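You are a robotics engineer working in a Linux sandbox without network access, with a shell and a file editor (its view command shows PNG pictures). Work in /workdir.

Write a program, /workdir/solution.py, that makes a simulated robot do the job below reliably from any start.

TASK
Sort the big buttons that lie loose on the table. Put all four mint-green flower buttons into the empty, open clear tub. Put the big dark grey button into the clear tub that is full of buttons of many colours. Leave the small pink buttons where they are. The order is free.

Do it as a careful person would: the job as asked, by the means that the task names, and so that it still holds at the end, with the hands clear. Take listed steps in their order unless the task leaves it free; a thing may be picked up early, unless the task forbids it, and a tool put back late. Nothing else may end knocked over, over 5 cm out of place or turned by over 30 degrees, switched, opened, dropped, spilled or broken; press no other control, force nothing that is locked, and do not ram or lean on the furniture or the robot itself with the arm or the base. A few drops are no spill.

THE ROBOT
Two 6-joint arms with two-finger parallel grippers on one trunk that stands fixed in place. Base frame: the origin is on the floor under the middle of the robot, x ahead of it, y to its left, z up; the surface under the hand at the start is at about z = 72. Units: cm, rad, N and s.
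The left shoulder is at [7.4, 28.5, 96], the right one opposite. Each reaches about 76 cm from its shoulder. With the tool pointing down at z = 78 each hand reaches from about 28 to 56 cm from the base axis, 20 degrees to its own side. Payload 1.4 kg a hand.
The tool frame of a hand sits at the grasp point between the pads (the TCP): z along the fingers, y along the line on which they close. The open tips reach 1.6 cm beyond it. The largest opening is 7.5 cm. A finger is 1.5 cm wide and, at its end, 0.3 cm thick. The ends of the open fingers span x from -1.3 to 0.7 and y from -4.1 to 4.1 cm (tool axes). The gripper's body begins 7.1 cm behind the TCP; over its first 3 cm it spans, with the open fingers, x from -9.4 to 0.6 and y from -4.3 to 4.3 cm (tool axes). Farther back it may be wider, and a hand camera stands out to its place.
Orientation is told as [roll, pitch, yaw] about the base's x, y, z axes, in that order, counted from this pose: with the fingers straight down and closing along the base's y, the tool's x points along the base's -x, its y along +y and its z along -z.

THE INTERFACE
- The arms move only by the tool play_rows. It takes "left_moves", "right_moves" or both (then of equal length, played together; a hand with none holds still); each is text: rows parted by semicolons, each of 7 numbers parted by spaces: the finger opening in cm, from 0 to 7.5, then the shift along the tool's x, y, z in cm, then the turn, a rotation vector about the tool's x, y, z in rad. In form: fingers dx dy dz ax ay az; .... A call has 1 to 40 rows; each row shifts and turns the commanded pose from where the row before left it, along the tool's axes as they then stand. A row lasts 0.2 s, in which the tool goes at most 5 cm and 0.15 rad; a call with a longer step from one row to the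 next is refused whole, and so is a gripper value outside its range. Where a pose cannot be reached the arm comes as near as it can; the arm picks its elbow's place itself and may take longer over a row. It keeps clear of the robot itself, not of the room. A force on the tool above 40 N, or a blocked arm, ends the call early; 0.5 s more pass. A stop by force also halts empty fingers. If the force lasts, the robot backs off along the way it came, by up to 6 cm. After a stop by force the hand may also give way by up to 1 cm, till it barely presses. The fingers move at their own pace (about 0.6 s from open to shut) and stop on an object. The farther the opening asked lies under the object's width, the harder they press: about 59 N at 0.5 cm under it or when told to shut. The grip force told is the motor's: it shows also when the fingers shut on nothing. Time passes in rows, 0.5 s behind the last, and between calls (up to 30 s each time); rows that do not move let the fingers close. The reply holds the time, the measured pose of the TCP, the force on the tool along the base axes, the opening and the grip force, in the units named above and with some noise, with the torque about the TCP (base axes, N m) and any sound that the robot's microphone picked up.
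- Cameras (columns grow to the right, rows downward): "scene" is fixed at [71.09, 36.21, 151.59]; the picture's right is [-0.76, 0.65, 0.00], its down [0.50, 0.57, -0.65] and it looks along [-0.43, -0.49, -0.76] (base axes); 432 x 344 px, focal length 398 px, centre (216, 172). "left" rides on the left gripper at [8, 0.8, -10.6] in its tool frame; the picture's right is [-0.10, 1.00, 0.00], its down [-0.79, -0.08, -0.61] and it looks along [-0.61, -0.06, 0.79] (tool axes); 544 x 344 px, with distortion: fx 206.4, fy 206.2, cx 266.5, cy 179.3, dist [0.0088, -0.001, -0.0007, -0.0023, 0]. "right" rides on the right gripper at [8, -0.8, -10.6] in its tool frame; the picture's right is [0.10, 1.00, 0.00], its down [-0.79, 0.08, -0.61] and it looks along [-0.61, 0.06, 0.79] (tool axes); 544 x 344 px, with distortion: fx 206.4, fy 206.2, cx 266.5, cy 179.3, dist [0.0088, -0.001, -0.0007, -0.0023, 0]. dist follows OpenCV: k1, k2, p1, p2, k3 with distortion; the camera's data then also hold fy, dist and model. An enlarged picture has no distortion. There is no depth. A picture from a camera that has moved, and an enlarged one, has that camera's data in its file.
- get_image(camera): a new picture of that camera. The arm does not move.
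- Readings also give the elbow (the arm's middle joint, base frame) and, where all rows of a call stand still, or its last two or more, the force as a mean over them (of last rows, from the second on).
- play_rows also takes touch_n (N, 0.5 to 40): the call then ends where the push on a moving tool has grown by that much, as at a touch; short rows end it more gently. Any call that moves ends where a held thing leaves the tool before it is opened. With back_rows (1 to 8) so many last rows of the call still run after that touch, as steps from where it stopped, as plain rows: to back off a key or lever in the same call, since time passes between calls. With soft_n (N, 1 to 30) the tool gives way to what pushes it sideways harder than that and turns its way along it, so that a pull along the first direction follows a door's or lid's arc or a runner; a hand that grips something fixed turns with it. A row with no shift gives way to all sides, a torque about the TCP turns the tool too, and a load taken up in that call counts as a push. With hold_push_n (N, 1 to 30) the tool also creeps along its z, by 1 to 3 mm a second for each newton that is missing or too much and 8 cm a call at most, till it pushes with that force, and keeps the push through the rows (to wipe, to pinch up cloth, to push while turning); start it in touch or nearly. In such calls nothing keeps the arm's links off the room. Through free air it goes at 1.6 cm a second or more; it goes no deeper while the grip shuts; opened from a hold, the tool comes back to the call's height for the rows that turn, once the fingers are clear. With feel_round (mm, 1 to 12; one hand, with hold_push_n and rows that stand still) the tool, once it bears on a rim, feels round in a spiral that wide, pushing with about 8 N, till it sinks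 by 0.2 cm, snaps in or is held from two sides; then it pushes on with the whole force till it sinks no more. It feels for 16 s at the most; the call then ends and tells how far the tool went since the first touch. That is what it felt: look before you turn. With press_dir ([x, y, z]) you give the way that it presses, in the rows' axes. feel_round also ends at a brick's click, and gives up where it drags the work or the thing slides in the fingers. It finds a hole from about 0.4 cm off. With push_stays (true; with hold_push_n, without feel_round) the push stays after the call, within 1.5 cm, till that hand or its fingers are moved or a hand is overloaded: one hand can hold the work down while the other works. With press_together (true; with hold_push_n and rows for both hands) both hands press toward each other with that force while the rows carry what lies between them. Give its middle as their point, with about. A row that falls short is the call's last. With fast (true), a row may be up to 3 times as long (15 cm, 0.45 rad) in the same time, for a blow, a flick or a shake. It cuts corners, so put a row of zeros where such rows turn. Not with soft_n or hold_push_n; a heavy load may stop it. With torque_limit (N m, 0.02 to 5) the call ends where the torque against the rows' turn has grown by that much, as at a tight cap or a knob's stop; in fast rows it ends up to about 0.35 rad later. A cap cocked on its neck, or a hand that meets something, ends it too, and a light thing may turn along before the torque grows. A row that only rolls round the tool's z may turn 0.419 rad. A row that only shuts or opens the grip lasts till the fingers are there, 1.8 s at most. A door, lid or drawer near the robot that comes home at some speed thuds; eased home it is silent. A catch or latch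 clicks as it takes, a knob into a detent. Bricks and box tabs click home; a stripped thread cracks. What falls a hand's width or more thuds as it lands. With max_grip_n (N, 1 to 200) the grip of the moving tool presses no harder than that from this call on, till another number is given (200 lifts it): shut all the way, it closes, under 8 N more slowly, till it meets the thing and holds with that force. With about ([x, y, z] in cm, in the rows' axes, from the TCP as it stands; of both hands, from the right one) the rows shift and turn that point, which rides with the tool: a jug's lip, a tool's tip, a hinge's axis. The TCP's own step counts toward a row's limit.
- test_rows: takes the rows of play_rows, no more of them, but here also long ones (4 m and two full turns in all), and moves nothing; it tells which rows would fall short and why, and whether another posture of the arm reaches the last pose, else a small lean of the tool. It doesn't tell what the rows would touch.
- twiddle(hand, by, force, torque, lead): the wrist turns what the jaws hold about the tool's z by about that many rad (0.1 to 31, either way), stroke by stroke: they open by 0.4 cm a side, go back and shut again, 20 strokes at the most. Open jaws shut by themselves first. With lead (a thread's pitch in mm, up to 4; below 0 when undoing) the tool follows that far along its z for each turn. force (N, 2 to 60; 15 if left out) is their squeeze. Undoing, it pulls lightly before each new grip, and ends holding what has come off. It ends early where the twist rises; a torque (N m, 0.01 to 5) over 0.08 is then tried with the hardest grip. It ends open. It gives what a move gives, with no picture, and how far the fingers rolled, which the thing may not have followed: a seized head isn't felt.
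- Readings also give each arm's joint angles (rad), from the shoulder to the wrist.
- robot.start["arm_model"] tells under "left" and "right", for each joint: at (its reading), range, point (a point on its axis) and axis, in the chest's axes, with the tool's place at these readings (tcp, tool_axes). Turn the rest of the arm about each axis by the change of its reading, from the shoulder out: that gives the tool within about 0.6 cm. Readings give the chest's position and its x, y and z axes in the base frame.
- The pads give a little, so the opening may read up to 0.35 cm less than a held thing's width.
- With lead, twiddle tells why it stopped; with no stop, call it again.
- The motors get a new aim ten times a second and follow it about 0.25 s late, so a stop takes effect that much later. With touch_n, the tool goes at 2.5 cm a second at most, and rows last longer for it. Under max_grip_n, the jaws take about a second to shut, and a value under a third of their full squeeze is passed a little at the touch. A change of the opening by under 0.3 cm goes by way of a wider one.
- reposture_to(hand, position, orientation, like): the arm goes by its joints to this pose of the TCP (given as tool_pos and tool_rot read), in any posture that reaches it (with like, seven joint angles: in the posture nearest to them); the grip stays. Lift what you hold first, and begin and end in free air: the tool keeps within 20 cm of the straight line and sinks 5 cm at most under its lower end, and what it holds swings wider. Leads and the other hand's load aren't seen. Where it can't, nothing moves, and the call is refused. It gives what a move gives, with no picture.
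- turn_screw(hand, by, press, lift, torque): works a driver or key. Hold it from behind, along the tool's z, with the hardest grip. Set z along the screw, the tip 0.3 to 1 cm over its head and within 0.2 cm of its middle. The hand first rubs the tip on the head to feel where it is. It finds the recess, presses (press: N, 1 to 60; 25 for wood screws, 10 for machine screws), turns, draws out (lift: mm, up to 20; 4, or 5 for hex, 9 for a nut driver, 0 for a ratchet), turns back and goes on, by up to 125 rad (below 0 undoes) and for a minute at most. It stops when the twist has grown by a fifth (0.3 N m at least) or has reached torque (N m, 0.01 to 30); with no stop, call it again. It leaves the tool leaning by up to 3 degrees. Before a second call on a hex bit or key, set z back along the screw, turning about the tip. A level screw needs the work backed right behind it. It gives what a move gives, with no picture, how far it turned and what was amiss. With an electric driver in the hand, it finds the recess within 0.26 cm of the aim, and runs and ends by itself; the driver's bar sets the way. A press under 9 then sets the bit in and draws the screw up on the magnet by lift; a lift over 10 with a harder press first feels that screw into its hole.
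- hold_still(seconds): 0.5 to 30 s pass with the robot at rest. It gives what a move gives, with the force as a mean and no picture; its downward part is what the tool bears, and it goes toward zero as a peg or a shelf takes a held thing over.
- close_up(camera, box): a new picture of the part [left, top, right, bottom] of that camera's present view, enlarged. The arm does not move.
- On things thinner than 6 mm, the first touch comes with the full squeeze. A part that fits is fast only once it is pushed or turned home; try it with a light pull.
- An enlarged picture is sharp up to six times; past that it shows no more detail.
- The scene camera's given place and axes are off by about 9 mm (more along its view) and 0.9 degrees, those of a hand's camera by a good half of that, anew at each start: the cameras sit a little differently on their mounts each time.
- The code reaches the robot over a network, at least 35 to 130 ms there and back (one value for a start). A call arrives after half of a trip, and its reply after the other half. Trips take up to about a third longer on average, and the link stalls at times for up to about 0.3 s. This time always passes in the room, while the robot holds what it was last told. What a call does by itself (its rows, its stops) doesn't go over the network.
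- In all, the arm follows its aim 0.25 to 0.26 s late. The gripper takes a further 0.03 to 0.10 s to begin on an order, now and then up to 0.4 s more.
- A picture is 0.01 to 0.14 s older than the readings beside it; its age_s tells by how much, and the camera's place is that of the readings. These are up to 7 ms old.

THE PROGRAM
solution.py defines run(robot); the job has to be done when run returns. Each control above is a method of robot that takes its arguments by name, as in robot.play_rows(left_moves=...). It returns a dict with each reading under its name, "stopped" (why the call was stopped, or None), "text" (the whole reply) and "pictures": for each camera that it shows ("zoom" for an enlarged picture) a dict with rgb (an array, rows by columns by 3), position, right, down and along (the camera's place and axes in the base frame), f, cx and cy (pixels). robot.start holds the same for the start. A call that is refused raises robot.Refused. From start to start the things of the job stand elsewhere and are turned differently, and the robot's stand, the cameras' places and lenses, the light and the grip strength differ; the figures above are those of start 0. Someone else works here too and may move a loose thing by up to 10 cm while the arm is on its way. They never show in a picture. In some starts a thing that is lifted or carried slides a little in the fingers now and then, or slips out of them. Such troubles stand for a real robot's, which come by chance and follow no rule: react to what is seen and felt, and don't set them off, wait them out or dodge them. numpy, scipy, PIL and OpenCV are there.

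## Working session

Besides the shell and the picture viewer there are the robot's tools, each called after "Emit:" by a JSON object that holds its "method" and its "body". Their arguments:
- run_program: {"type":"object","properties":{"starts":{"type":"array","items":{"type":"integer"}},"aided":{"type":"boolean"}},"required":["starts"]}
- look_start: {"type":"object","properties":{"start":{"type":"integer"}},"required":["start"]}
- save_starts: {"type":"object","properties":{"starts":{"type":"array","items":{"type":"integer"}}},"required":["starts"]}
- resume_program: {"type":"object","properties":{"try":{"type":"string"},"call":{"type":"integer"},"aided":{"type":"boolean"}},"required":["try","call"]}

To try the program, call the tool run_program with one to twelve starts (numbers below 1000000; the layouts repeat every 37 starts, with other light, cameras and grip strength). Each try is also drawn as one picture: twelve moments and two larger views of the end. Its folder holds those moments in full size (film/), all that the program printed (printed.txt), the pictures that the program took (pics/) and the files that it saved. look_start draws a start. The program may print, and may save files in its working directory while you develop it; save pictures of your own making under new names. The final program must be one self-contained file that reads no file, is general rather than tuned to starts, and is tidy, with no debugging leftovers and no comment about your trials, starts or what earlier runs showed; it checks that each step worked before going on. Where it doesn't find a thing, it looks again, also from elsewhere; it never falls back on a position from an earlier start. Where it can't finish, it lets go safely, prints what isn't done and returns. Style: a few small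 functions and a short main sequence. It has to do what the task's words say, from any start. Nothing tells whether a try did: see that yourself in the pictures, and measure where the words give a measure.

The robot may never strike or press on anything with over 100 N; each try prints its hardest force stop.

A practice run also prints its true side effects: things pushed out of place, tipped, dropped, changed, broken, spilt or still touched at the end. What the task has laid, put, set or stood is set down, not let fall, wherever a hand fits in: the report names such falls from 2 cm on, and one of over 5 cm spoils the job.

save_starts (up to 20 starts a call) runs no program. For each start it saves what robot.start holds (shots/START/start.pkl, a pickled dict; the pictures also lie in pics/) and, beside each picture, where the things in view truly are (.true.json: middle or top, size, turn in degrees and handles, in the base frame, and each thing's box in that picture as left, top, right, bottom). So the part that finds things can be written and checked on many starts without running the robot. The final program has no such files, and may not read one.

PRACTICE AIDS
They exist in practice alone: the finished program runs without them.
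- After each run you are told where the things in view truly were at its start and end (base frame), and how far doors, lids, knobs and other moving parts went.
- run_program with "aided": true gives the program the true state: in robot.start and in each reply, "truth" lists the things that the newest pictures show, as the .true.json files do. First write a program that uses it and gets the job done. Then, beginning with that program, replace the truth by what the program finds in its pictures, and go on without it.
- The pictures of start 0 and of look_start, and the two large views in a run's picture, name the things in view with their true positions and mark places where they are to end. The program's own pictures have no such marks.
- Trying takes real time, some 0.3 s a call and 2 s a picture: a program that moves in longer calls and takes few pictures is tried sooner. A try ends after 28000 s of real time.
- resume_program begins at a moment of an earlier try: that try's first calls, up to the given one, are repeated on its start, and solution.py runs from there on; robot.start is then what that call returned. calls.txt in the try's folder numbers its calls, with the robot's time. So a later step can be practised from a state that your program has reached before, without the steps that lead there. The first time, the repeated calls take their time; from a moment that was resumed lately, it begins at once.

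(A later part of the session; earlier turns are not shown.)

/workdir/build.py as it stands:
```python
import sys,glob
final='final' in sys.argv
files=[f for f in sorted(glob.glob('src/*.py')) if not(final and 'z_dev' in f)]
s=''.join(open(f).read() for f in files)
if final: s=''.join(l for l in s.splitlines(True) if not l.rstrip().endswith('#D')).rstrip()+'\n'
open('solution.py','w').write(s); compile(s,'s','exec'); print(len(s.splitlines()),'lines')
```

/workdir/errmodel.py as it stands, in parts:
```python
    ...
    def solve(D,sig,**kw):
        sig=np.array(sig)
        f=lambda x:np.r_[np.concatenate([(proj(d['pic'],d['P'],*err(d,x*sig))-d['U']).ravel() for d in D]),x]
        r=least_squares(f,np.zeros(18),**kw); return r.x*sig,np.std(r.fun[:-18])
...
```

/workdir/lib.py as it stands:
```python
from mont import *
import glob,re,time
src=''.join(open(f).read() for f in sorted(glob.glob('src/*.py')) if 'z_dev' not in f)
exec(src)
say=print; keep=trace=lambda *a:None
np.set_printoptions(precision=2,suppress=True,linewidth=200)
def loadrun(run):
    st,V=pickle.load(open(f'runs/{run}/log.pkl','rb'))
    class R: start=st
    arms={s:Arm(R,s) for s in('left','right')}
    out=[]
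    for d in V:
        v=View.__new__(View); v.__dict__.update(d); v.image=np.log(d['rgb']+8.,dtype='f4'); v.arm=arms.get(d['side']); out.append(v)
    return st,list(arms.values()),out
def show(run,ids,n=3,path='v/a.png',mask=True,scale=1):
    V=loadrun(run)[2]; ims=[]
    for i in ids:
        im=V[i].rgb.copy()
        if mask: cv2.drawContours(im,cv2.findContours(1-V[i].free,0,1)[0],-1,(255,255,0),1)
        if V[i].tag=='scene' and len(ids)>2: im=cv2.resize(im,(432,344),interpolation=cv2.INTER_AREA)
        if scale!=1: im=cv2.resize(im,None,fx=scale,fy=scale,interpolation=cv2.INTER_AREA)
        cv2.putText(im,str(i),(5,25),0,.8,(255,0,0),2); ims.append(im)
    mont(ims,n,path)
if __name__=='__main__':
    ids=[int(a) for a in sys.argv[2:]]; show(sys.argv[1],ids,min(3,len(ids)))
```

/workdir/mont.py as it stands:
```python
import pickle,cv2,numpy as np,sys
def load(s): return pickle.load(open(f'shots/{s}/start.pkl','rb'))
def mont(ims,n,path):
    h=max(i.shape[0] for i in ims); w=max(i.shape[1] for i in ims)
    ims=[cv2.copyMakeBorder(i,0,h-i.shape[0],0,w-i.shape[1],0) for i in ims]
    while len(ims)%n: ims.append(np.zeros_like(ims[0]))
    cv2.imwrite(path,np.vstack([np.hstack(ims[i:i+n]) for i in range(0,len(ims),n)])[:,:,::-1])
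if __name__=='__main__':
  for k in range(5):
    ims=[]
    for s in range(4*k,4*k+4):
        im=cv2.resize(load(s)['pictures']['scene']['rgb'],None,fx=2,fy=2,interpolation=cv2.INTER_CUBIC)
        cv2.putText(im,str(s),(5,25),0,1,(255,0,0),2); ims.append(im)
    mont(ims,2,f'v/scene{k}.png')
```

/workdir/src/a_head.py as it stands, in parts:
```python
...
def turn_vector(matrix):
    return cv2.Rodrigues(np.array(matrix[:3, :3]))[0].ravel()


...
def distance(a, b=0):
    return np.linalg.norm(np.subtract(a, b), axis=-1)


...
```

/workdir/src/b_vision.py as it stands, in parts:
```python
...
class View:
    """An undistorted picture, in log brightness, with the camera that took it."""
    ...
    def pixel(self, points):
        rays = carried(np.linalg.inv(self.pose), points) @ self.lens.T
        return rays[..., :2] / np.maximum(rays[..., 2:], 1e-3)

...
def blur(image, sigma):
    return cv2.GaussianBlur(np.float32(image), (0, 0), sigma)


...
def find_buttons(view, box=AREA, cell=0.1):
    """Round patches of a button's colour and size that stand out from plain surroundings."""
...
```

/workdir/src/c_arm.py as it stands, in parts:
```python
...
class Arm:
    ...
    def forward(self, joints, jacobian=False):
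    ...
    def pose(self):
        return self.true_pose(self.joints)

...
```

```bash
cd /workdir && for s in 0 9 19; do echo == $s; grep -E 'TOUCH|MISS|GRIP|RELEASE|TROUBLE|release plan|cpu' runs/008_start$s/dev.txt | cut -c1-120 | tr '\n' '|'; echo; done; grep -B6 -A4 -i 'force' runs/008_start19/dev.txt | cut -c1-250
```

```text
== 0
[105] TROUBLE no grey button is under the fingers|[130] TOUCH 0.45 sag 0.00|[130] MISS [0.22 0.03]|[132] GRIP 1.51|[134] release plan [-1.37  0.29] swing -0.38 tilt 0 cost 1.16 gap 1.08|[140] release plan [-0.68  0.15] swing -0.38 tilt 0 cost 1.09 gap 1.10|[149] RELEASE 0.54 0.28 0|[161] TROUBLE a button keeps changing its place|[177] TOUCH 0.30 sag 0.00|[177] MISS [0.16 0.06]|[178] GRIP 1.51|[181] release plan [-0.68  0.15] swing -0.38 tilt 0 cost 1.09 gap 1.10|[191] release plan [ 0.47 -0.91] swing 1.14 tilt 0.30 cost 1.65 gap 1.19|[198] release plan [ 0.47 -0.91] swing 1.14 tilt 0.30 cost 1.66 gap 1.19|[209] RELEASE 0.65 0.06 1|[231] TOUCH 0.21 sag 0.00|[231] MISS [0.03 0.09]|[232] GRIP 1.54|[235] release plan [ 0.47 -0.91] swing 1.14 tilt 0.30 cost 1.66 gap 1.19|[242] release plan [ 0.93 -1.83] swing 1.14 tilt 0.15 cost 1.79 gap 1.04|[252] RELEASE 0.93 0.08 2|[335] TOUCH -0.11 sag 0.00|[335] MISS [0.06 0.04]|[336] GRIP 1.62|[338] release plan [1.31 2.22] swing -0.57 tilt 0 cost 0.28 gap 1.59|[342] release plan [1.31 2.22] swing -0.57 tilt 0 cost 0.29 gap 1.58|[351] RELEASE 1.51 0.15 0|[376] TOUCH 0.78 sag 0.00|[376] MISS [0.4  0.07]|[382] TOUCH 0.09 sag 0.78|[382] MISS [0.12 0.01]|[383] GRIP 1.57|[385] release plan [-2.05  0.44] swing -0.38 tilt 0 cost 1.23 gap 1.06|[389] release plan [ 0.47 -0.91] swing 1.14 tilt 0.30 cost 1.57 gap 1.22|[403] RELEASE 0.75 0.23 1|[411] cpu 58 |
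== 9
[105] TOUCH -0.05 sag 0.00|[105] TROUBLE no grey button is under the fingers|[133] TOUCH 0.09 sag 0.00|[133] MISS [0.1  0.04]|[134] GRIP 1.56|[136] release plan [-0.5   0.49] swing -0.76 tilt 0 cost 1.18 gap 1.10|[143] release plan [-0.5   0.49] swing -0.76 tilt 0 cost 1.18 gap 1.10|[152] RELEASE 0.53 0.32 0|[172] TOUCH 0.21 sag 0.00|[172] MISS [0.22 0.05]|[173] GRIP 1.56|[175] release plan [-0.5   0.49] swing -0.76 tilt 0 cost 1.18 gap 1.10|[182] release plan [-1.51  1.46] swing -0.76 tilt 0 cost 1.23 gap 1.10|[192] RELEASE 0.19 0.19 1|[212] TOUCH 0.06 sag 0.00|[212] MISS [0.06 0.07]|[213] GRIP 1.56|[215] release plan [-0.5   0.49] swing -0.76 tilt 0 cost 1.18 gap 1.10|[220] release plan [-0.03 -2.05] swing 0.95 tilt 0.15 cost 1.81 gap 1.02|[231] RELEASE 0.48 0.35 2|[249] TOUCH 0.11 sag 0.00|[249] MISS [0.12 0.  ]|[251] GRIP 1.56|[253] release plan [-0.5   0.49] swing -0.76 tilt 0 cost 1.18 gap 1.10|[256] release plan [-1.55 -0.59] swing 0.95 tilt 0.15 cost 2.05 gap 0.95|[269] RELEASE 0.41 0.05 3|[348] TOUCH -0.00 sag 0.00|[348] MISS [0.25 0.23]|[353] TOUCH 0.08 sag -0.00|[353] TROUBLE no grey button is under the fingers|[434] TOUCH -0.03 sag 0.00|[434] MISS [0.17 0.33]|[435] GRIP 1.64|[437] release plan [-1.6   2.75] swing 0.57 tilt 0 cost 0.30 gap 1.59|[442] release plan [0. 0.] swing -0.95 tilt 0 cost 0.32 gap 1.60|[454] RELEASE 1.60 0.18 0|[464] cpu 60 |
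== 19
[140] TOUCH -0.10 sag 0.00|[140] MISS [0.01 0.03]|[141] GRIP 2.11|[143] release plan [-1.48  0.26] swing 0.38 tilt 0 cost 0.22 gap 1.58|[148] release plan [-1.36  0.95] swing 0.38 tilt 0 cost 0.22 gap 1.58|[156] RELEASE 1.51 0.15 0|[181] TOUCH 0.12 sag 0.00|[181] MISS [0.24 0.03]|[183] GRIP 1.54|[185] release plan [-0.43 -0.55] swing 0.57 tilt 0 cost 1.17 gap 1.09|[189] release plan [-0.43 -0.55] swing 0.57 tilt 0 cost 1.17 gap 1.09|[199] RELEASE 0.31 0.08 0|[220] TOUCH 0.17 sag 0.00|[220] MISS [0.09 0.17]|[222] GRIP 1.54|[224] release plan [-0.43 -0.55] swing 0.57 tilt 0 cost 1.17 gap 1.09|[228] release plan [-1.29 -1.65] swing 0.57 tilt 0 cost 1.63 gap 1.01|[238] RELEASE 0.52 0.13 1|[260] TOUCH 0.24 sag 0.00|[260] MISS [0.4  0.04]|[269] TOUCH 0.01 sag 0.24|[269] MISS [0.14 0.16]|[270] GRIP 1.54|[272] release plan [-0.43 -0.55] swing 0.57 tilt 0 cost 1.17 gap 1.09|[278] release plan [-0.43 -0.55] swing 0.57 tilt 0 cost 1.17 gap 1.09|[287] RELEASE 0.59 0.11 0|[310] TOUCH 0.01 sag 0.00|[310] MISS [0.07 0.08]|[311] GRIP 1.54|[313] release plan [-0.43 -0.55] swing 0.57 tilt 0 cost 1.17 gap 1.09|[319] release plan [-1.29 -1.65] swing 0.57 tilt 0 cost 1.60 gap 1.01|[330] RELEASE 0.95 0.24 1|[339] cpu 55 |
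[139]     l 2 dz 0.43 h -0.07 err [0.05 0.01] [-0.4  0.1  0. ] w 3.14 F [-2.5, 0.3, 11.5] {'touch_n': 16}  
[140]     l 2 dz 0.43 h -0.10 err [ 0.02 -0.  ] [-0.3  0.4  0. ] w 3.14 F [0.1, 1.7, 20.0] {'touch_n': 16}  
[140] TOUCH -0.10 sag 0.00
[140]    view 23 True
[140] sight [27.19 28.47] [('grey', array([ 0.11, -0.  ]), 2.6)]
[140] MISS [0.01 0.03]
[141]     l 2 dz 0.00 h 0.08 err [0.07 0.48] [-1.5  0.7  0.1] w 2.11 F [-1.1, 0.8, 0.5]  stopped in row 1 (left hand): the force on the tool passed its limit at 40 N (the readings are from after the  
[141] GRIP 2.11
[141]    view 24 True
[143]     l 7 dz -6.97 h 6.51 err [0.06 0.25] [-0.1  0.3 -0.1] w 1.57 F [0.1, 1.1, -2.6]   
[143]    view 25 True
```

```bash
cd /workdir && grep -B4 'TROUBLE' runs/008_start0/dev.txt runs/008_start9/dev.txt | grep -E 'view|TROUBLE' ; grep -B32 'keeps changing' runs/008_start0/dev.txt | grep -v '\]     [lr] ' | cut -c1-200; cat > sh2.py <<'EOF'
from lib import *
def multi(specs,n=3,path='v/a.png',scale=1):
    ims=[];cache={}
    for sp in specs:
        run,i=sp.split(':'); 
        if run not in cache: cache[run]=loadrun(run)[2]
        for j in i.split(','):
            v=cache[run][int(j)]; im=v.rgb.copy()
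            cv2.drawContours(im,cv2.findContours(1-v.free,0,1)[0],-1,(255,255,0),1)
            if v.tag=='scene': im=cv2.resize(im,(432,344),interpolation=cv2.INTER_AREA)
            cv2.putText(im,run[-7:]+':'+j,(5,25),0,.8,(255,0,0),2)
            if scale!=1: im=cv2.resize(im,None,fx=scale,fy=scale,interpolation=cv2.INTER_AREA)
            ims.append(im)
    mont(ims,min(n,len(ims)),path)
if __name__=='__main__': multi(sys.argv[1:])
EOF
python3 sh2.py 008_start14:19,20,21 008_start0:19,20 008_start9:21
```

```text
runs/008_start0/dev.txt-[105]    view 20 True
runs/008_start0/dev.txt:[105] TROUBLE no grey button is under the fingers
runs/008_start0/dev.txt-[161]    view 32 False
runs/008_start0/dev.txt:[161] TROUBLE a button keeps changing its place
runs/008_start9/dev.txt-[105]    view 21 True
runs/008_start9/dev.txt:[105] TROUBLE no grey button is under the fingers
runs/008_start9/dev.txt-[353]    view 74 True
runs/008_start9/dev.txt:[353] TROUBLE no grey button is under the fingers
[140] release plan [-0.68  0.15] swing -0.38 tilt 0 cost 1.09 gap 1.10
[149] RELEASE 0.54 0.28 0
[149]    view 27 False
[152]    view 28 False
[152] grasp plan [41.   -5.09] swing 0.00 tilt 0 cost 0.00
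[154]    view 29 False
[154] sight [41.   -5.09] [('mint', array([3.89, 2.5 ]), 2.06)]
[154] follow grey [37.4  5.8] [(array([39.2, 11.2]), 0.4886921905584123, 0.37743402, 0.48044163)]
[154] grasp plan [44.89 -2.6 ] swing 0.00 tilt 0 cost 0.56
[156]    view 30 False
[156] sight [44.89 -2.6 ] [('pink', array([-10.98,   3.87]), 0.78), ('mint', array([-5.25, -3.97]), 2.01)]
[156] follow grey [37.4  5.8] [(array([35.8,  3.8]), 0.4188790204786391, 0.43058947, 0.60677564)]
[156] grasp plan [39.64 -6.57] swing 0.00 tilt 0 cost 0.53
[159]    view 31 False
[159] sight [39.64 -6.57] [('mint', array([6.94, 5.14]), 2.35)]
[159] follow grey [35.8  3.8] [(array([40.6, 13. ]), 0.4886921905584123, 0.33880693, 0.44633365)]
[159] grasp plan [46.58 -1.43] swing 0.38 tilt 0.15 cost 1.11
[161]    view 32 False
[161] sight [46.58 -1.43] [('mint', array([-4.9 , -3.03]), 1.97)]
[161] follow grey [35.8  3.8] [(array([37.8,  6.6]), 0.4188790204786391, 0.39320982, 0.5516561)]
[161] grasp plan [41.68 -4.46] swing 0.00 tilt 0 cost 1.00
[161] TROUBLE a button keeps changing its place
```

View /workdir/v/a.png

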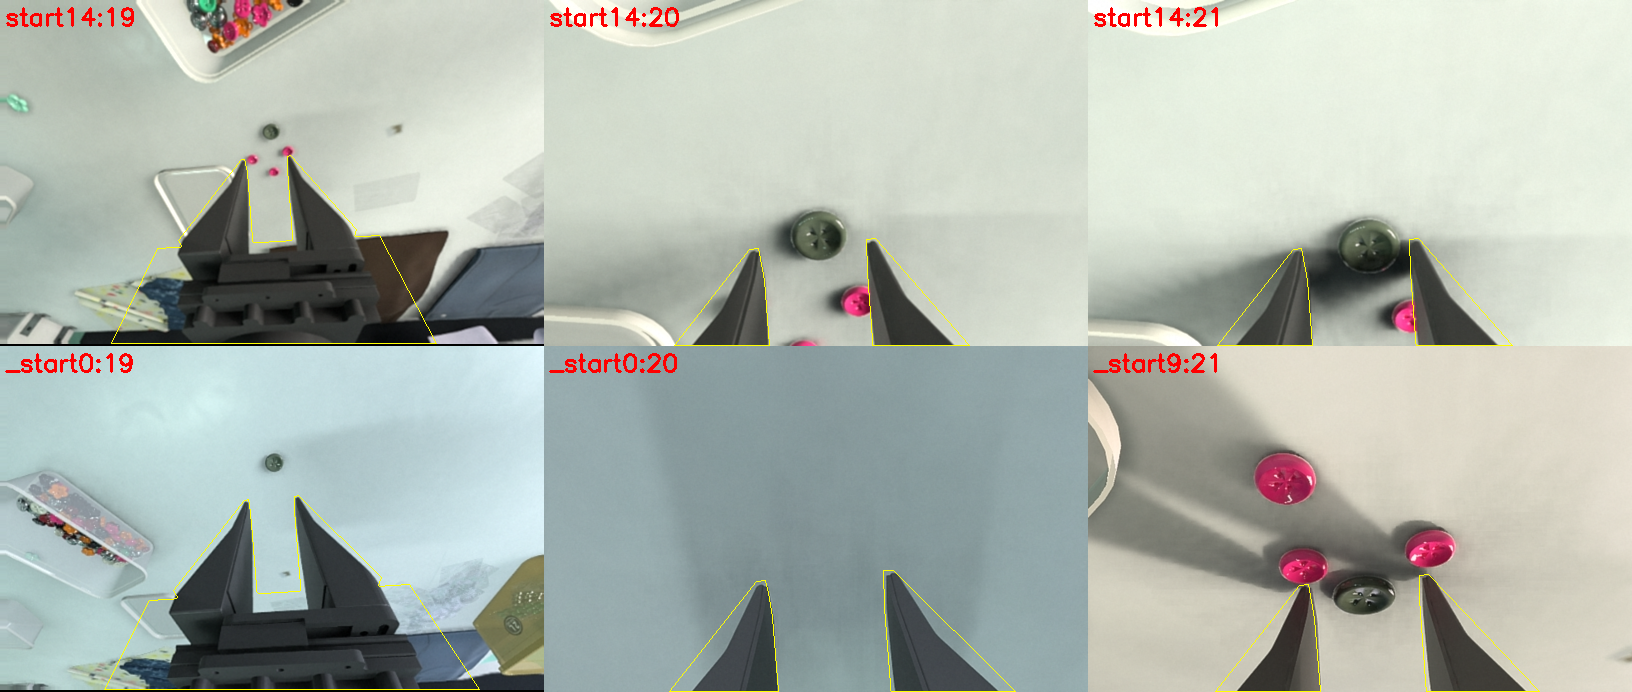

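```bash
cd /workdir && grep -B32 'keeps changing' runs/008_start0/dev.txt | grep '\]     [lr] ' | cut -c1-200; grep -E 'button grey' runs/008_start0/dev.txt; python3 sh2.py 008_start0:29,30,31; grep -n -i -E 'moved|someone' runs/008_start0/*.txt | head -3 | cut -c1-200
```

```text
[142]     r 2 dz 0.87 h 6.77 err [ 0.48 -0.02] [-0.1  0.7 -0. ] w 1.51 F [-7.8, -0.4, -0.9]   
[145]     r 8 dz 3.00 h 4.25 err [-0.34  0.11] [-0.2 -0.5  0.2] w 1.51 F [-9.2, -1.0, 0.8] {'touch_n': 16}  
[146]     r 6 dz 2.08 h 2.39 err [-0.2   0.07] [-0.3 -0.9  0.2] w 1.51 F [-1.3, -1.1, 1.3] {'touch_n': 16}  
[148]     r 4 dz 1.05 h 1.21 err [-0.01 -0.02] [0.2 0.5 0.2] w 1.51 F [0.4, 0.0, 1.6] {'touch_n': 16}  
[149]     r 2 dz 0.44 h 0.54 err [ 0.24 -0.14] [ 0.   0.3 -0.1] w 1.51 F [-9.1, -0.5, 1.0] {'touch_n': 16}  
[150]     r 2 dz 0.00 h 0.61 err [ 0.22 -0.14] [ 0.1  0.3 -0.1] w 2.41 F [-6.6, -0.7, 1.5]   
[152]     r 7 dz -6.40 h 5.89 err [ 0.06 -0.1 ] [ 0.3  1.  -0.1] w 2.41 F [9.9, 1.2, -0.8]   
[154]     r 7 dz -0.56 h 6.34 err [ 0.97 -0.05] [0.2 1.7 0.5] w 3.13 F [-2.0, -1.4, -1.9]   
[156]     r 3 dz -0.93 h 7.95 err [-0.77  0.1 ] [ 0.3 -1.  -0.2] w 3.13 F [7.0, 4.3, 1.2]   
[159]     r 4 dz 1.14 h 7.65 err [-0.52 -0.02] [ 0.2 -2.8 -0.3] w 3.13 F [-8.3, -3.3, 0.6]   
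[161]     r 4 dz 1.08 h 6.98 err [ 0.27 -0.31] [0.1 0.8 0.9] w 3.13 F [-4.0, -3.9, 1.9]   
[87] button grey [32.65 28.28] 2.50 7
[310] button grey [34.62 21.5 ] 2.40 8
```

View /workdir/v/a.png

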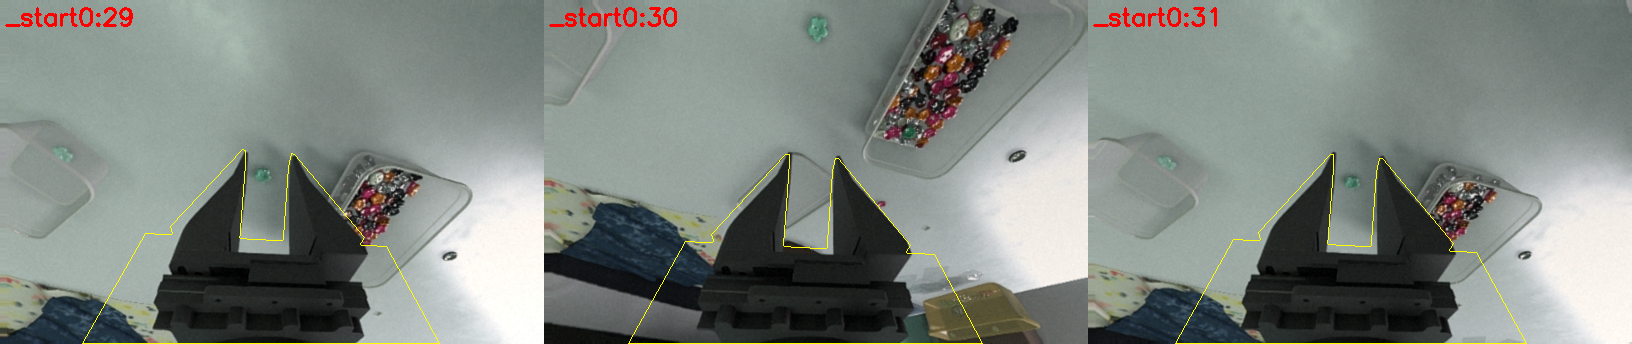

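```bash
cd /workdir && cat > t1.py <<'EOF'
from lib import *
for run in sys.argv[1:]:
    st,arms,V=loadrun(run)
    ref={}
    for a in arms:
        H=[np.linalg.solve(a.forward(v.joints),v.told_pose) for v in V if v.arm is a]
        ref[a.side]=np.median(H,0)
    out=[]
    for i,v in enumerate(V):
        if v.arm:
            d=np.linalg.solve(v.arm.forward(v.joints),v.told_pose)@np.linalg.inv(ref[v.arm.side])
            if distance(d[:3,3])>0.3 or distance(turn_vector(d))>0.015: print(run,i,round(v.t,1),d[:3,3],np.degrees(turn_vector(d)))
EOF
python3 t1.py 008_start0 008_start9 008_start19 008_start14; ls runs/008_start0/pics | sed -n 60,80p | tr '\n' ' '; sed -n 105,135p runs/008_start0/calls.txt | cut -c1-160
```

```text
008_start0 30 156.5 [0.1  0.04 0.37] [-0.04  0.36  0.03]
008_start0 31 159.0 [0.22 0.01 0.21] [-0.1   0.68 -0.05]
008_start0 38 185.7 [ 0.16 -0.11  0.4 ] [0.17 0.51 0.05]
063_right.png 068_left.json 068_left.png 077_zoom.json 077_zoom.png 083_right.json 083_right.png 091_zoom.json 091_zoom.png 098_zoom.json 098_zoom.png 100_zoom.json 100_zoom.png 103_zoom.json 103_zoom.png 107_right.json 107_right.png 115_right.json 115_right.png 119_right.json 119_right.png 105 156.6 s get_image
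106 157.5 s test_rows
107 159.0 s play_rows
108 159.1 s get_image
109 159.8 s test_rows
110 161.2 s play_rows
111 161.2 s get_image
112 162.0 s test_rows
113 162.1 s test_rows
114 164.9 s play_rows
115 165.0 s get_image
116 165.1 s test_rows
117 166.1 s play_rows
118 168.1 s play_rows
119 169.7 s play_rows
120 170.9 s play_rows
121 171.8 s play_rows
122 171.9 s close_up
123 173.2 s play_rows
124 174.2 s play_rows
125 175.1 s play_rows
126 176.1 s play_rows
127 177.1 s play_rows
128 177.2 s close_up
129 178.4 s play_rows
130 178.5 s close_up
131 180.7 s play_rows
132 180.8 s close_up
133 181.7 s test_rows
134 182.9 s play_rows
135 185.7 s play_rows
```

```bash
cd /workdir && cat > t2.py <<'EOF'
from lib import *
st,arms,V=loadrun('008_start0')
for i in (27,28,29,30,31,32,33):
    v=V[i]; print(i,v.t,v.joints,'tool',v.tool[:3,3],'z',v.tool[:3,2],'cam',v.pose[:3,3],v.pose[:3,2],'told',v.told_pose[:3,3],v.told_pose[:3,2])
    print('    ',[(t['name'][:12],t.get('middle',t.get('top'))) for t in v.truth])
    print('    ',[(b.kind,b.xy) for b in find_buttons(v)])
EOF
python3 t2.py
```

```text
27 148.8 [0.14 1.31 0.72 1.19 1.58 0.33] tool [ 52.85 -21.15  74.14] z [-0.01  0.   -1.  ] cam [ 45.09 -20.63  85.01] [ 0.6  -0.05 -0.8 ] told [ 44.37 -21.52  85.05] [ 0.56 -0.07 -0.83]
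     [('18 mm spare ', None), ('sorting tub', None), ('18 mm spare ', None), ('18 mm spare ', None), ('mixed button', [37.9, 5.1, 72.2]), ('sorting tub ', None), ('mixed button', None), ('shirt button', None), ('shirt button', None)]
     []
28 152.1 [0.14 1.3  0.51 1.41 1.58 0.33] tool [ 53.04 -21.14  79.5 ] z [-0.02 -0.   -1.  ] cam [ 45.42 -20.59  90.47] [ 0.59 -0.06 -0.8 ] told [ 44.74 -21.48  90.52] [ 0.54 -0.07 -0.84]
     [('18 mm spare ', None), ('sorting tub', None), ('18 mm spare ', None), ('18 mm spare ', None), ('mixed button', [37.9, 5.1, 72.2]), ('sorting tub ', None), ('shirt button', None), ('shirt button', None), ('mixed button', None)]
     [('mint', array([ 52.92, -20.96]))]
29 154.5 [ 0.6   0.96  1.17  1.1   1.58 -0.01] tool [40.24 -5.7  79.97] z [-0.02 -0.02 -1.  ] cam [ 34.65 -10.63  91.01] [ 0.44  0.38 -0.81] told [ 34.55 -11.64  90.82] [ 0.41  0.35 -0.84]
     [('18 mm spare ', None), ('sorting tub', None), ('18 mm spare ', None), ('18 mm spare ', None), ('mixed button', [37.9, 5.1, 72.2])]
     [('mint', array([44.89, -2.58])), ('mint', array([ 56.03, -19.91]))]
30 156.5 [ 0.6   1.3   0.45  1.44  1.59 -0.02] tool [45.46 -2.07 81.57] z [ 0.02  0.01 -1.  ] cam [39.46 -7.34 91.95] [ 0.47  0.4  -0.79] told [39.22 -8.59 91.58] [ 0.43  0.37 -0.82]
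     [('18 mm spare ', None), ('sorting tub', None), ('18 mm spare ', None), ('18 mm spare ', None), ('mixed button', [37.9, 5.1, 72.2])]
     [('pink', array([33.88,  1.27])), ('pink', array([30.92,  5.45])), ('mint', array([39.65, -6.56])), ('grey', array([33.67, 17.94]))]
31 159.0 [ 0.59  0.84  1.33  0.98  1.59 -0.02] tool [40.07 -6.29 81.28] z [ 0.04  0.02 -1.  ] cam [ 33.77 -11.82  91.6 ] [ 0.48  0.41 -0.77] told [ 33.66 -12.8   91.4 ] [ 0.45  0.38 -0.81]
     [('18 mm spare ', None), ('sorting tub', None), ('18 mm spare ', None), ('18 mm spare ', None), ('mixed button', [37.9, 5.1, 72.2])]
     [('mint', array([ 58.12, -19.38])), ('mint', array([46.55, -1.41]))]
32 161.2 [ 0.6   1.13  0.8   1.14  1.53 -0.37] tool [46.72 -1.79 80.65] z [ 0.08  0.11 -0.99] cam [42.35 -9.82 90.33] [ 0.34  0.62 -0.7 ] told [ 42.19 -11.15  89.84] [ 0.32  0.59 -0.74]
     [('18 mm spare ', None), ('sorting tub', None), ('18 mm spare ', None), ('18 mm spare ', None), ('mixed button', [37.9, 5.1, 72.2])]
     [('mint', array([41.69, -4.49])), ('grey', array([31.29,  7.57])), ('grey', array([34.81, 23.31]))]
33 164.9 [ 0.1   0.4   2.14  0.69  1.58 -0.03] tool [ 31.33 -27.05  80.02] z [-0.02 -0.   -1.  ] cam [ 24.03 -28.98  91.04] [ 0.57  0.14 -0.81] told [ 23.65 -29.48  91.25] [ 0.53  0.12 -0.84]
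     [('18 mm spare ', None), ('sorting tub', None), ('18 mm spare ', None), ('18 mm spare ', None), ('18 mm spare ', None), ('18 mm spare ', None), ('mixed button', [37.9, 5.1, 72.2]), ('sorting tub ', None)]
     [('mint', array([ 26.42, -36.33])), ('mint', array([ 31.61, -27.38])), ('mint', array([41.06, -5.57]))]
```

```bash
cd /workdir && sed -n 97,108p runs/008_start0/calls.txt | tr '\n' '|'; cat > solution.py <<'EOF'
import pickle
def run(robot):
    out=[]
    for i in range(14):
        r=robot.get_image(camera='right'); out.append(r['pictures']['right'])
    r=robot.hold_still(seconds=2); print(r['time'], r['right_tool_pos'], r['right_tool_rot'])
    out.append(robot.get_image(camera='right')['pictures']['right'])
    pickle.dump(out,open('o.pkl','wb'))
EOF
```

```text
97 150.1 s play_rows|98 152.1 s play_rows|99 152.4 s get_image|100 152.5 s test_rows|101 154.5 s play_rows|102 154.6 s get_image|103 155.4 s test_rows|104 156.5 s play_rows|105 156.6 s get_image|106 157.5 s test_rows|107 159.0 s play_rows|108 159.1 s get_image|
```

Emit:
{"method": "resume_program", "body": {"try": "008_start0", "call": 107}}

```text
start 0: the program ran to its end; ended at 163 s after 16 calls; force stops 0; side effects: none; picture: runs/009_start0/film.png
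truly, at the start (base frame, cm): 18 mm spare flower button middle [42.6, -15.3, 72.2], turned -51.0 degrees; sorting tub middle [53.5, -22.4, 74.0], turned -106.0 degrees; 18 mm spare flower button middle [41.2, -6.1, 72.2], turned 104.0 degrees; 18 mm spare flower button middle [31.0, -28.1, 72.2], turned -48.0 degrees; 18 mm spare flower button middle [25.5, -37.0, 72.2], turned 71.0 degrees; 18 mm spare button middle [33.7, 27.7, 72.2], turned -22.0 degrees; mixed button tub top [37.9, 5.1, 72.2], turned -67.0 degrees; 15 mm flower button middle [32.7, 6.3, 73.1], turned -30.0 degrees; 12.5 mm flower button middle [31.5, 5.4, 72.7], turned 14.0 degrees; 12.5 mm flower button middle [32.4, 3.5, 72.6], turned -38.0 degrees; 15 mm flower button middle [32.7, 6.1, 72.8], turned 14.0 degrees; 10 mm button middle [32.9, 2.3, 72.6], turned -133.0 degrees; 12.5 mm domed button middle [33.8, 4.6, 72.8], turned 159.0 degrees; 12.5 mm domed button middle [32.6, 4.6, 72.5], turned -167.0 degrees; 15 mm button middle [34.2, 2.4, 72.8], turned 74.0 degrees; 12.5 mm button middle [33.9, 5.8, 72.7], turned -59.0 degrees
truly, at the end (base frame, cm): 18 mm spare flower button middle [51.1, -22.2, 72.4], turned -174.0 degrees; sorting tub middle [53.5, -22.4, 74.0], turned -106.0 degrees; 18 mm spare flower button middle [41.2, -6.1, 72.2], turned 104.0 degrees; 18 mm spare flower button middle [31.0, -28.1, 72.2], turned -48.0 degrees; 18 mm spare flower button middle [25.5, -37.0, 72.2], turned 71.0 degrees; 18 mm spare button middle [35.5, 20.9, 72.2], turned -27.0 degrees; mixed button tub top [37.9, 5.1, 72.2], turned -67.0 degrees; 12.5 mm flower button middle [35.8, 0.8, 72.8], turned 77.0 degrees; 10 mm button middle [37.6, 1.8, 72.9], turned -114.0 degrees; 12.5 mm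 button middle [36.4, 1.2, 72.4], turned -158.0 degrees; 12.5 mm button middle [38.5, 2.1, 72.7], turned 68.0 degrees; 12.5 mm domed button middle [38.8, 2.5, 73.2], turned -135.0 degrees; 12.5 mm button middle [37.3, 1.9, 72.4], turned 170.0 degrees; 15 mm flower button middle [34.6, 0.9, 72.4], turned 106.0 degrees; 15 mm domed button middle [34.8, 1.3, 72.7], turned 110.0 degrees; 15 mm domed button middle [33.7, 0.6, 72.5], turned 0.0 degrees
162.7 [39.7, -7.85, 80.71] [-0.013, 0.028, 0.612]
```

```bash
cd /workdir && python3 build.py && cat > t3.py <<'EOF'
from lib import *
O=pickle.load(open('runs/009_start0/o.pkl','rb'))
for p in O:
    v=View(p); print(p.get('age_s'),np.array(p['position']),np.round(p['along'],3),[(b.kind,b.xy,v.pixel([*b.xy,72.2])) for b in find_buttons(v) if b.kind=='mint' and b.xy[1]>-12])
EOF
python3 t3.py
```

```text
816 lines
0.106 [ 33.64 -12.79  91.43] [ 0.45  0.38 -0.81] [('mint', array([44.97, -3.8 ]), array([263.17, 182.06]))]
0.096 [ 33.52 -12.89  91.43] [ 0.45  0.38 -0.81] [('mint', array([44.68, -4.03]), array([263.07, 182.22]))]
0.109 [ 33.5  -12.9   91.48] [ 0.45  0.37 -0.81] [('mint', array([44.52, -4.11]), array([263.37, 181.42]))]
0.099 [ 33.49 -12.86  91.53] [ 0.45  0.38 -0.81] [('mint', array([44.19, -4.33]), array([263.39, 178.18]))]
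0.122 [ 33.5  -12.86  91.53] [ 0.45  0.38 -0.81] [('mint', array([43.88, -4.56]), array([263.66, 175.33])), ('mint', array([41.29,  5.56]), array([337.99, 205.92]))]
0.102 [ 33.49 -12.87  91.52] [ 0.45  0.37 -0.81] [('mint', array([42.96, 13.36]), array([362.62, 238.79])), ('mint', array([43.35, -4.94]), array([264.14, 170.73]))]
0.115 [ 33.49 -12.87  91.51] [ 0.45  0.37 -0.81] [('mint', array([43.05, -5.2 ]), array([264.12, 167.82]))]
0.105 [ 33.49 -12.87  91.5 ] [ 0.45  0.38 -0.81] [('mint', array([42.62, -5.52]), array([264.48, 163.67]))]
0.108 [ 33.49 -12.87  91.5 ] [ 0.45  0.37 -0.81] [('mint', array([42.33, -5.74]), array([264.64, 160.83]))]
0.111 [ 33.49 -12.87  91.5 ] [ 0.45  0.38 -0.81] [('mint', array([42.04, -5.95]), array([264.89, 157.91]))]
0.101 [ 33.5  -12.87  91.5 ] [ 0.45  0.38 -0.81] [('mint', array([41.63, -6.25]), array([265.26, 153.59])), ('mint', array([40.17,  3.39]), array([334.23, 192.13]))]
0.114 [ 33.5  -12.87  91.5 ] [ 0.45  0.38 -0.81] [('mint', array([41.35, -6.44]), array([265.67, 150.72]))]
0.117 [ 33.49 -12.87  91.49] [ 0.45  0.38 -0.81] [('mint', array([41.04, -6.71]), array([265.55, 147.36])), ('mint', array([41.26,  7.04]), array([345.44, 211.67]))]
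0.107 [ 33.61 -12.81  91.56] [ 0.45  0.38 -0.81] [('mint', array([40.89, -6.81]), array([266.28, 143.27]))]
0.118 [ 33.66 -12.79  91.59] [ 0.45  0.38 -0.81] [('mint', array([40.48, -7.13]), array([266.76, 137.42]))]
```

```bash
cd /workdir && grep -h -B8 -A6 'TOUCH' runs/008_start19/dev.txt | grep -E '\]     [lr] |TOUCH' | sed 's/{.touch_n.: 16}//; s/err.*\] w/w/' | cut -c1-90 | head -56; cat > t3.py <<'EOF'
from lib import *
O=pickle.load(open('runs/009_start0/o.pkl','rb'))
V=[View(p) for p in O]
for a,b in [(0,1),(1,2),(2,3),(3,4),(3,8),(13,14)]:
    d=blur((V[a].image-V[b].image)[:140].mean(2),2); d-=np.median(d); print(a,b,np.abs(d).max(),np.percentile(np.abs(d),99.5))
st,arms,V=loadrun('008_start0'); print(arms[1].limits, arms[1].points, arms[1].rest_pose[:3,3])
EOF
python3 t3.py
```

```text
[135]     l 3 dz 0.74 h 1.17 w 3.14 F [-0.7, 0.2, 2.3]   
[136]     l 2 dz 0.43 h 0.70 w 3.14 F [-0.1, 0.9, 2.0]   
[137]     l 2 dz 0.43 h 0.20 w 3.14 F [-2.5, 1.4, 2.0]   
[138]     l 2 dz 0.43 h -0.03 w 3.14 F [-2.5, -1.0, 5.4]   
[139]     l 2 dz 0.43 h -0.07 w 3.14 F [-2.5, 0.3, 11.5]   
[140]     l 2 dz 0.43 h -0.10 w 3.14 F [0.1, 1.7, 20.0]   
[140] TOUCH -0.10 sag 0.00
[141]     l 2 dz 0.00 h 0.08 w 2.11 F [-1.1, 0.8, 0.5]  stopped in row 1 (left hand): the 
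[176]     r 3 dz 0.44 h 1.76 w 3.10 F [-1.4, -1.6, 1.6]   
[177]     r 3 dz 0.70 h 1.04 w 3.10 F [-1.6, -3.3, 1.4]   
[178]     r 2 dz 0.43 h 0.65 w 3.10 F [-0.5, -2.3, 1.7]   
[179]     r 2 dz 0.44 h 0.28 w 3.10 F [1.0, -0.3, 1.9]   
[180]     r 3 dz 0.44 h 0.14 w 3.10 F [1.2, 0.9, 3.3]   
[181]     r 2 dz 0.43 h 0.12 w 3.10 F [-2.5, -1.1, 8.9]   
[181] TOUCH 0.12 sag 0.00
[183]     r 2 dz 0.00 h -0.03 w 1.54 F [-1.4, -1.4, 8.4]   
[214]     r 2 dz 0.44 h 1.74 w 3.14 F [0.0, 0.8, 0.1]   
[216]     r 3 dz 0.70 h 1.25 w 3.14 F [-0.5, 1.1, 1.5]   
[217]     r 2 dz 0.43 h 0.84 w 3.14 F [-0.9, -0.5, 1.4]   
[218]     r 2 dz 0.43 h 0.29 w 3.14 F [-2.3, -2.0, 1.5]   
[219]     r 3 dz 0.44 h 0.19 w 3.14 F [-1.5, -1.8, 5.0]   
[220]     r 3 dz 0.44 h 0.17 w 3.14 F [-1.0, 0.1, 7.3]   
[220] TOUCH 0.17 sag 0.00
[222]     r 2 dz 0.00 h 0.02 w 1.54 F [-0.8, 0.5, 7.0]   
[254]     r 2 dz 0.48 h 1.69 w 3.14 F [-2.3, -1.1, 1.1]   
[256]     r 3 dz 0.73 h 1.16 w 3.14 F [-0.8, -0.7, 2.6]   
[257]     r 2 dz 0.47 h 0.64 w 3.14 F [-0.9, -0.6, 1.1]   
[258]     r 2 dz 0.46 h 0.29 w 3.14 F [-1.0, 1.4, 3.0]   
[259]     r 3 dz 0.44 h 0.25 w 3.14 F [-1.2, 0.8, 7.0]   
[260]     r 3 dz 0.44 h 0.24 w 3.14 F [-1.1, -2.1, 7.8]   
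[260] TOUCH 0.24 sag 0.00
[262]     r 5 dz -2.97 h 1.04 w 3.14 F [2.6, 1.9, -2.5]   
[263]     r 3 dz 0.51 h 1.00 w 3.14 F [1.3, 1.9, -0.4]   
[264]     r 2 dz 0.47 h 0.94 w 3.14 F [0.6, 0.8, 0.2]   
[265]     r 3 dz 0.42 h 0.64 w 3.14 F [-0.6, -1.0, 1.4]   
[267]     r 3 dz 0.45 h 0.06 w 3.14 F [-1.6, -2.3, 2.3]   
[268]     r 3 dz 0.50 h 0.04 w 3.14 F [-1.3, -3.4, 4.2]   
[269]     r 3 dz 0.49 h 0.01 w 3.10 F [-1.5, -2.8, 7.6]   
[269] TOUCH 0.01 sag 0.24
[270]     r 2 dz 0.00 h -0.00 w 1.54 F [-1.5, -3.0, 7.3]   
[304]     r 3 dz 0.69 h 1.18 w 3.14 F [-0.9, 0.0, 2.2]   
[306]     r 3 dz 0.44 h 0.75 w 3.14 F [0.8, 0.2, 2.0]   
[306]     r 2 dz 0.43 h 0.35 w 3.14 F [0.0, -0.3, 1.8]   
[308]     r 2 dz 0.43 h 0.06 w 3.14 F [-0.5, -0.3, 3.2]   
[308]     r 2 dz 0.43 h 0.03 w 3.14 F [-2.6, 1.2, 7.5]   
[310]     r 2 dz 0.43 h 0.01 w 3.14 F [-3.4, 0.5, 10.1]   
[310] TOUCH 0.01 sag 0.00
[311]     r 2 dz 0.00 h 0.01 w 1.54 F [-2.4, 0.2, 9.6]   
0 1 0.07191962 0.017308034
1 2 0.084247336 0.017051712
2 3 0.27402723 0.06497804
3 4 0.16911052 0.06414837
3 8 0.22654577 0.1607978
13 14 1.1246281 0.22797862
[[-2.58 -1.54  0.03 -1.54  0.03 -2.06]
 [ 3.02  2.06  3.05  1.54  3.11  2.06]] [[  5.98 -30.    91.92]
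 [  7.96 -30.26  96.01]
 [ 15.92 -31.29 121.16]
 [ 40.85 -34.56 119.14]
 [ 44.69 -35.06 111.7 ]
 [ 40.74 -34.51 108.21]] [ 36.23 -34.43  95.15]
```

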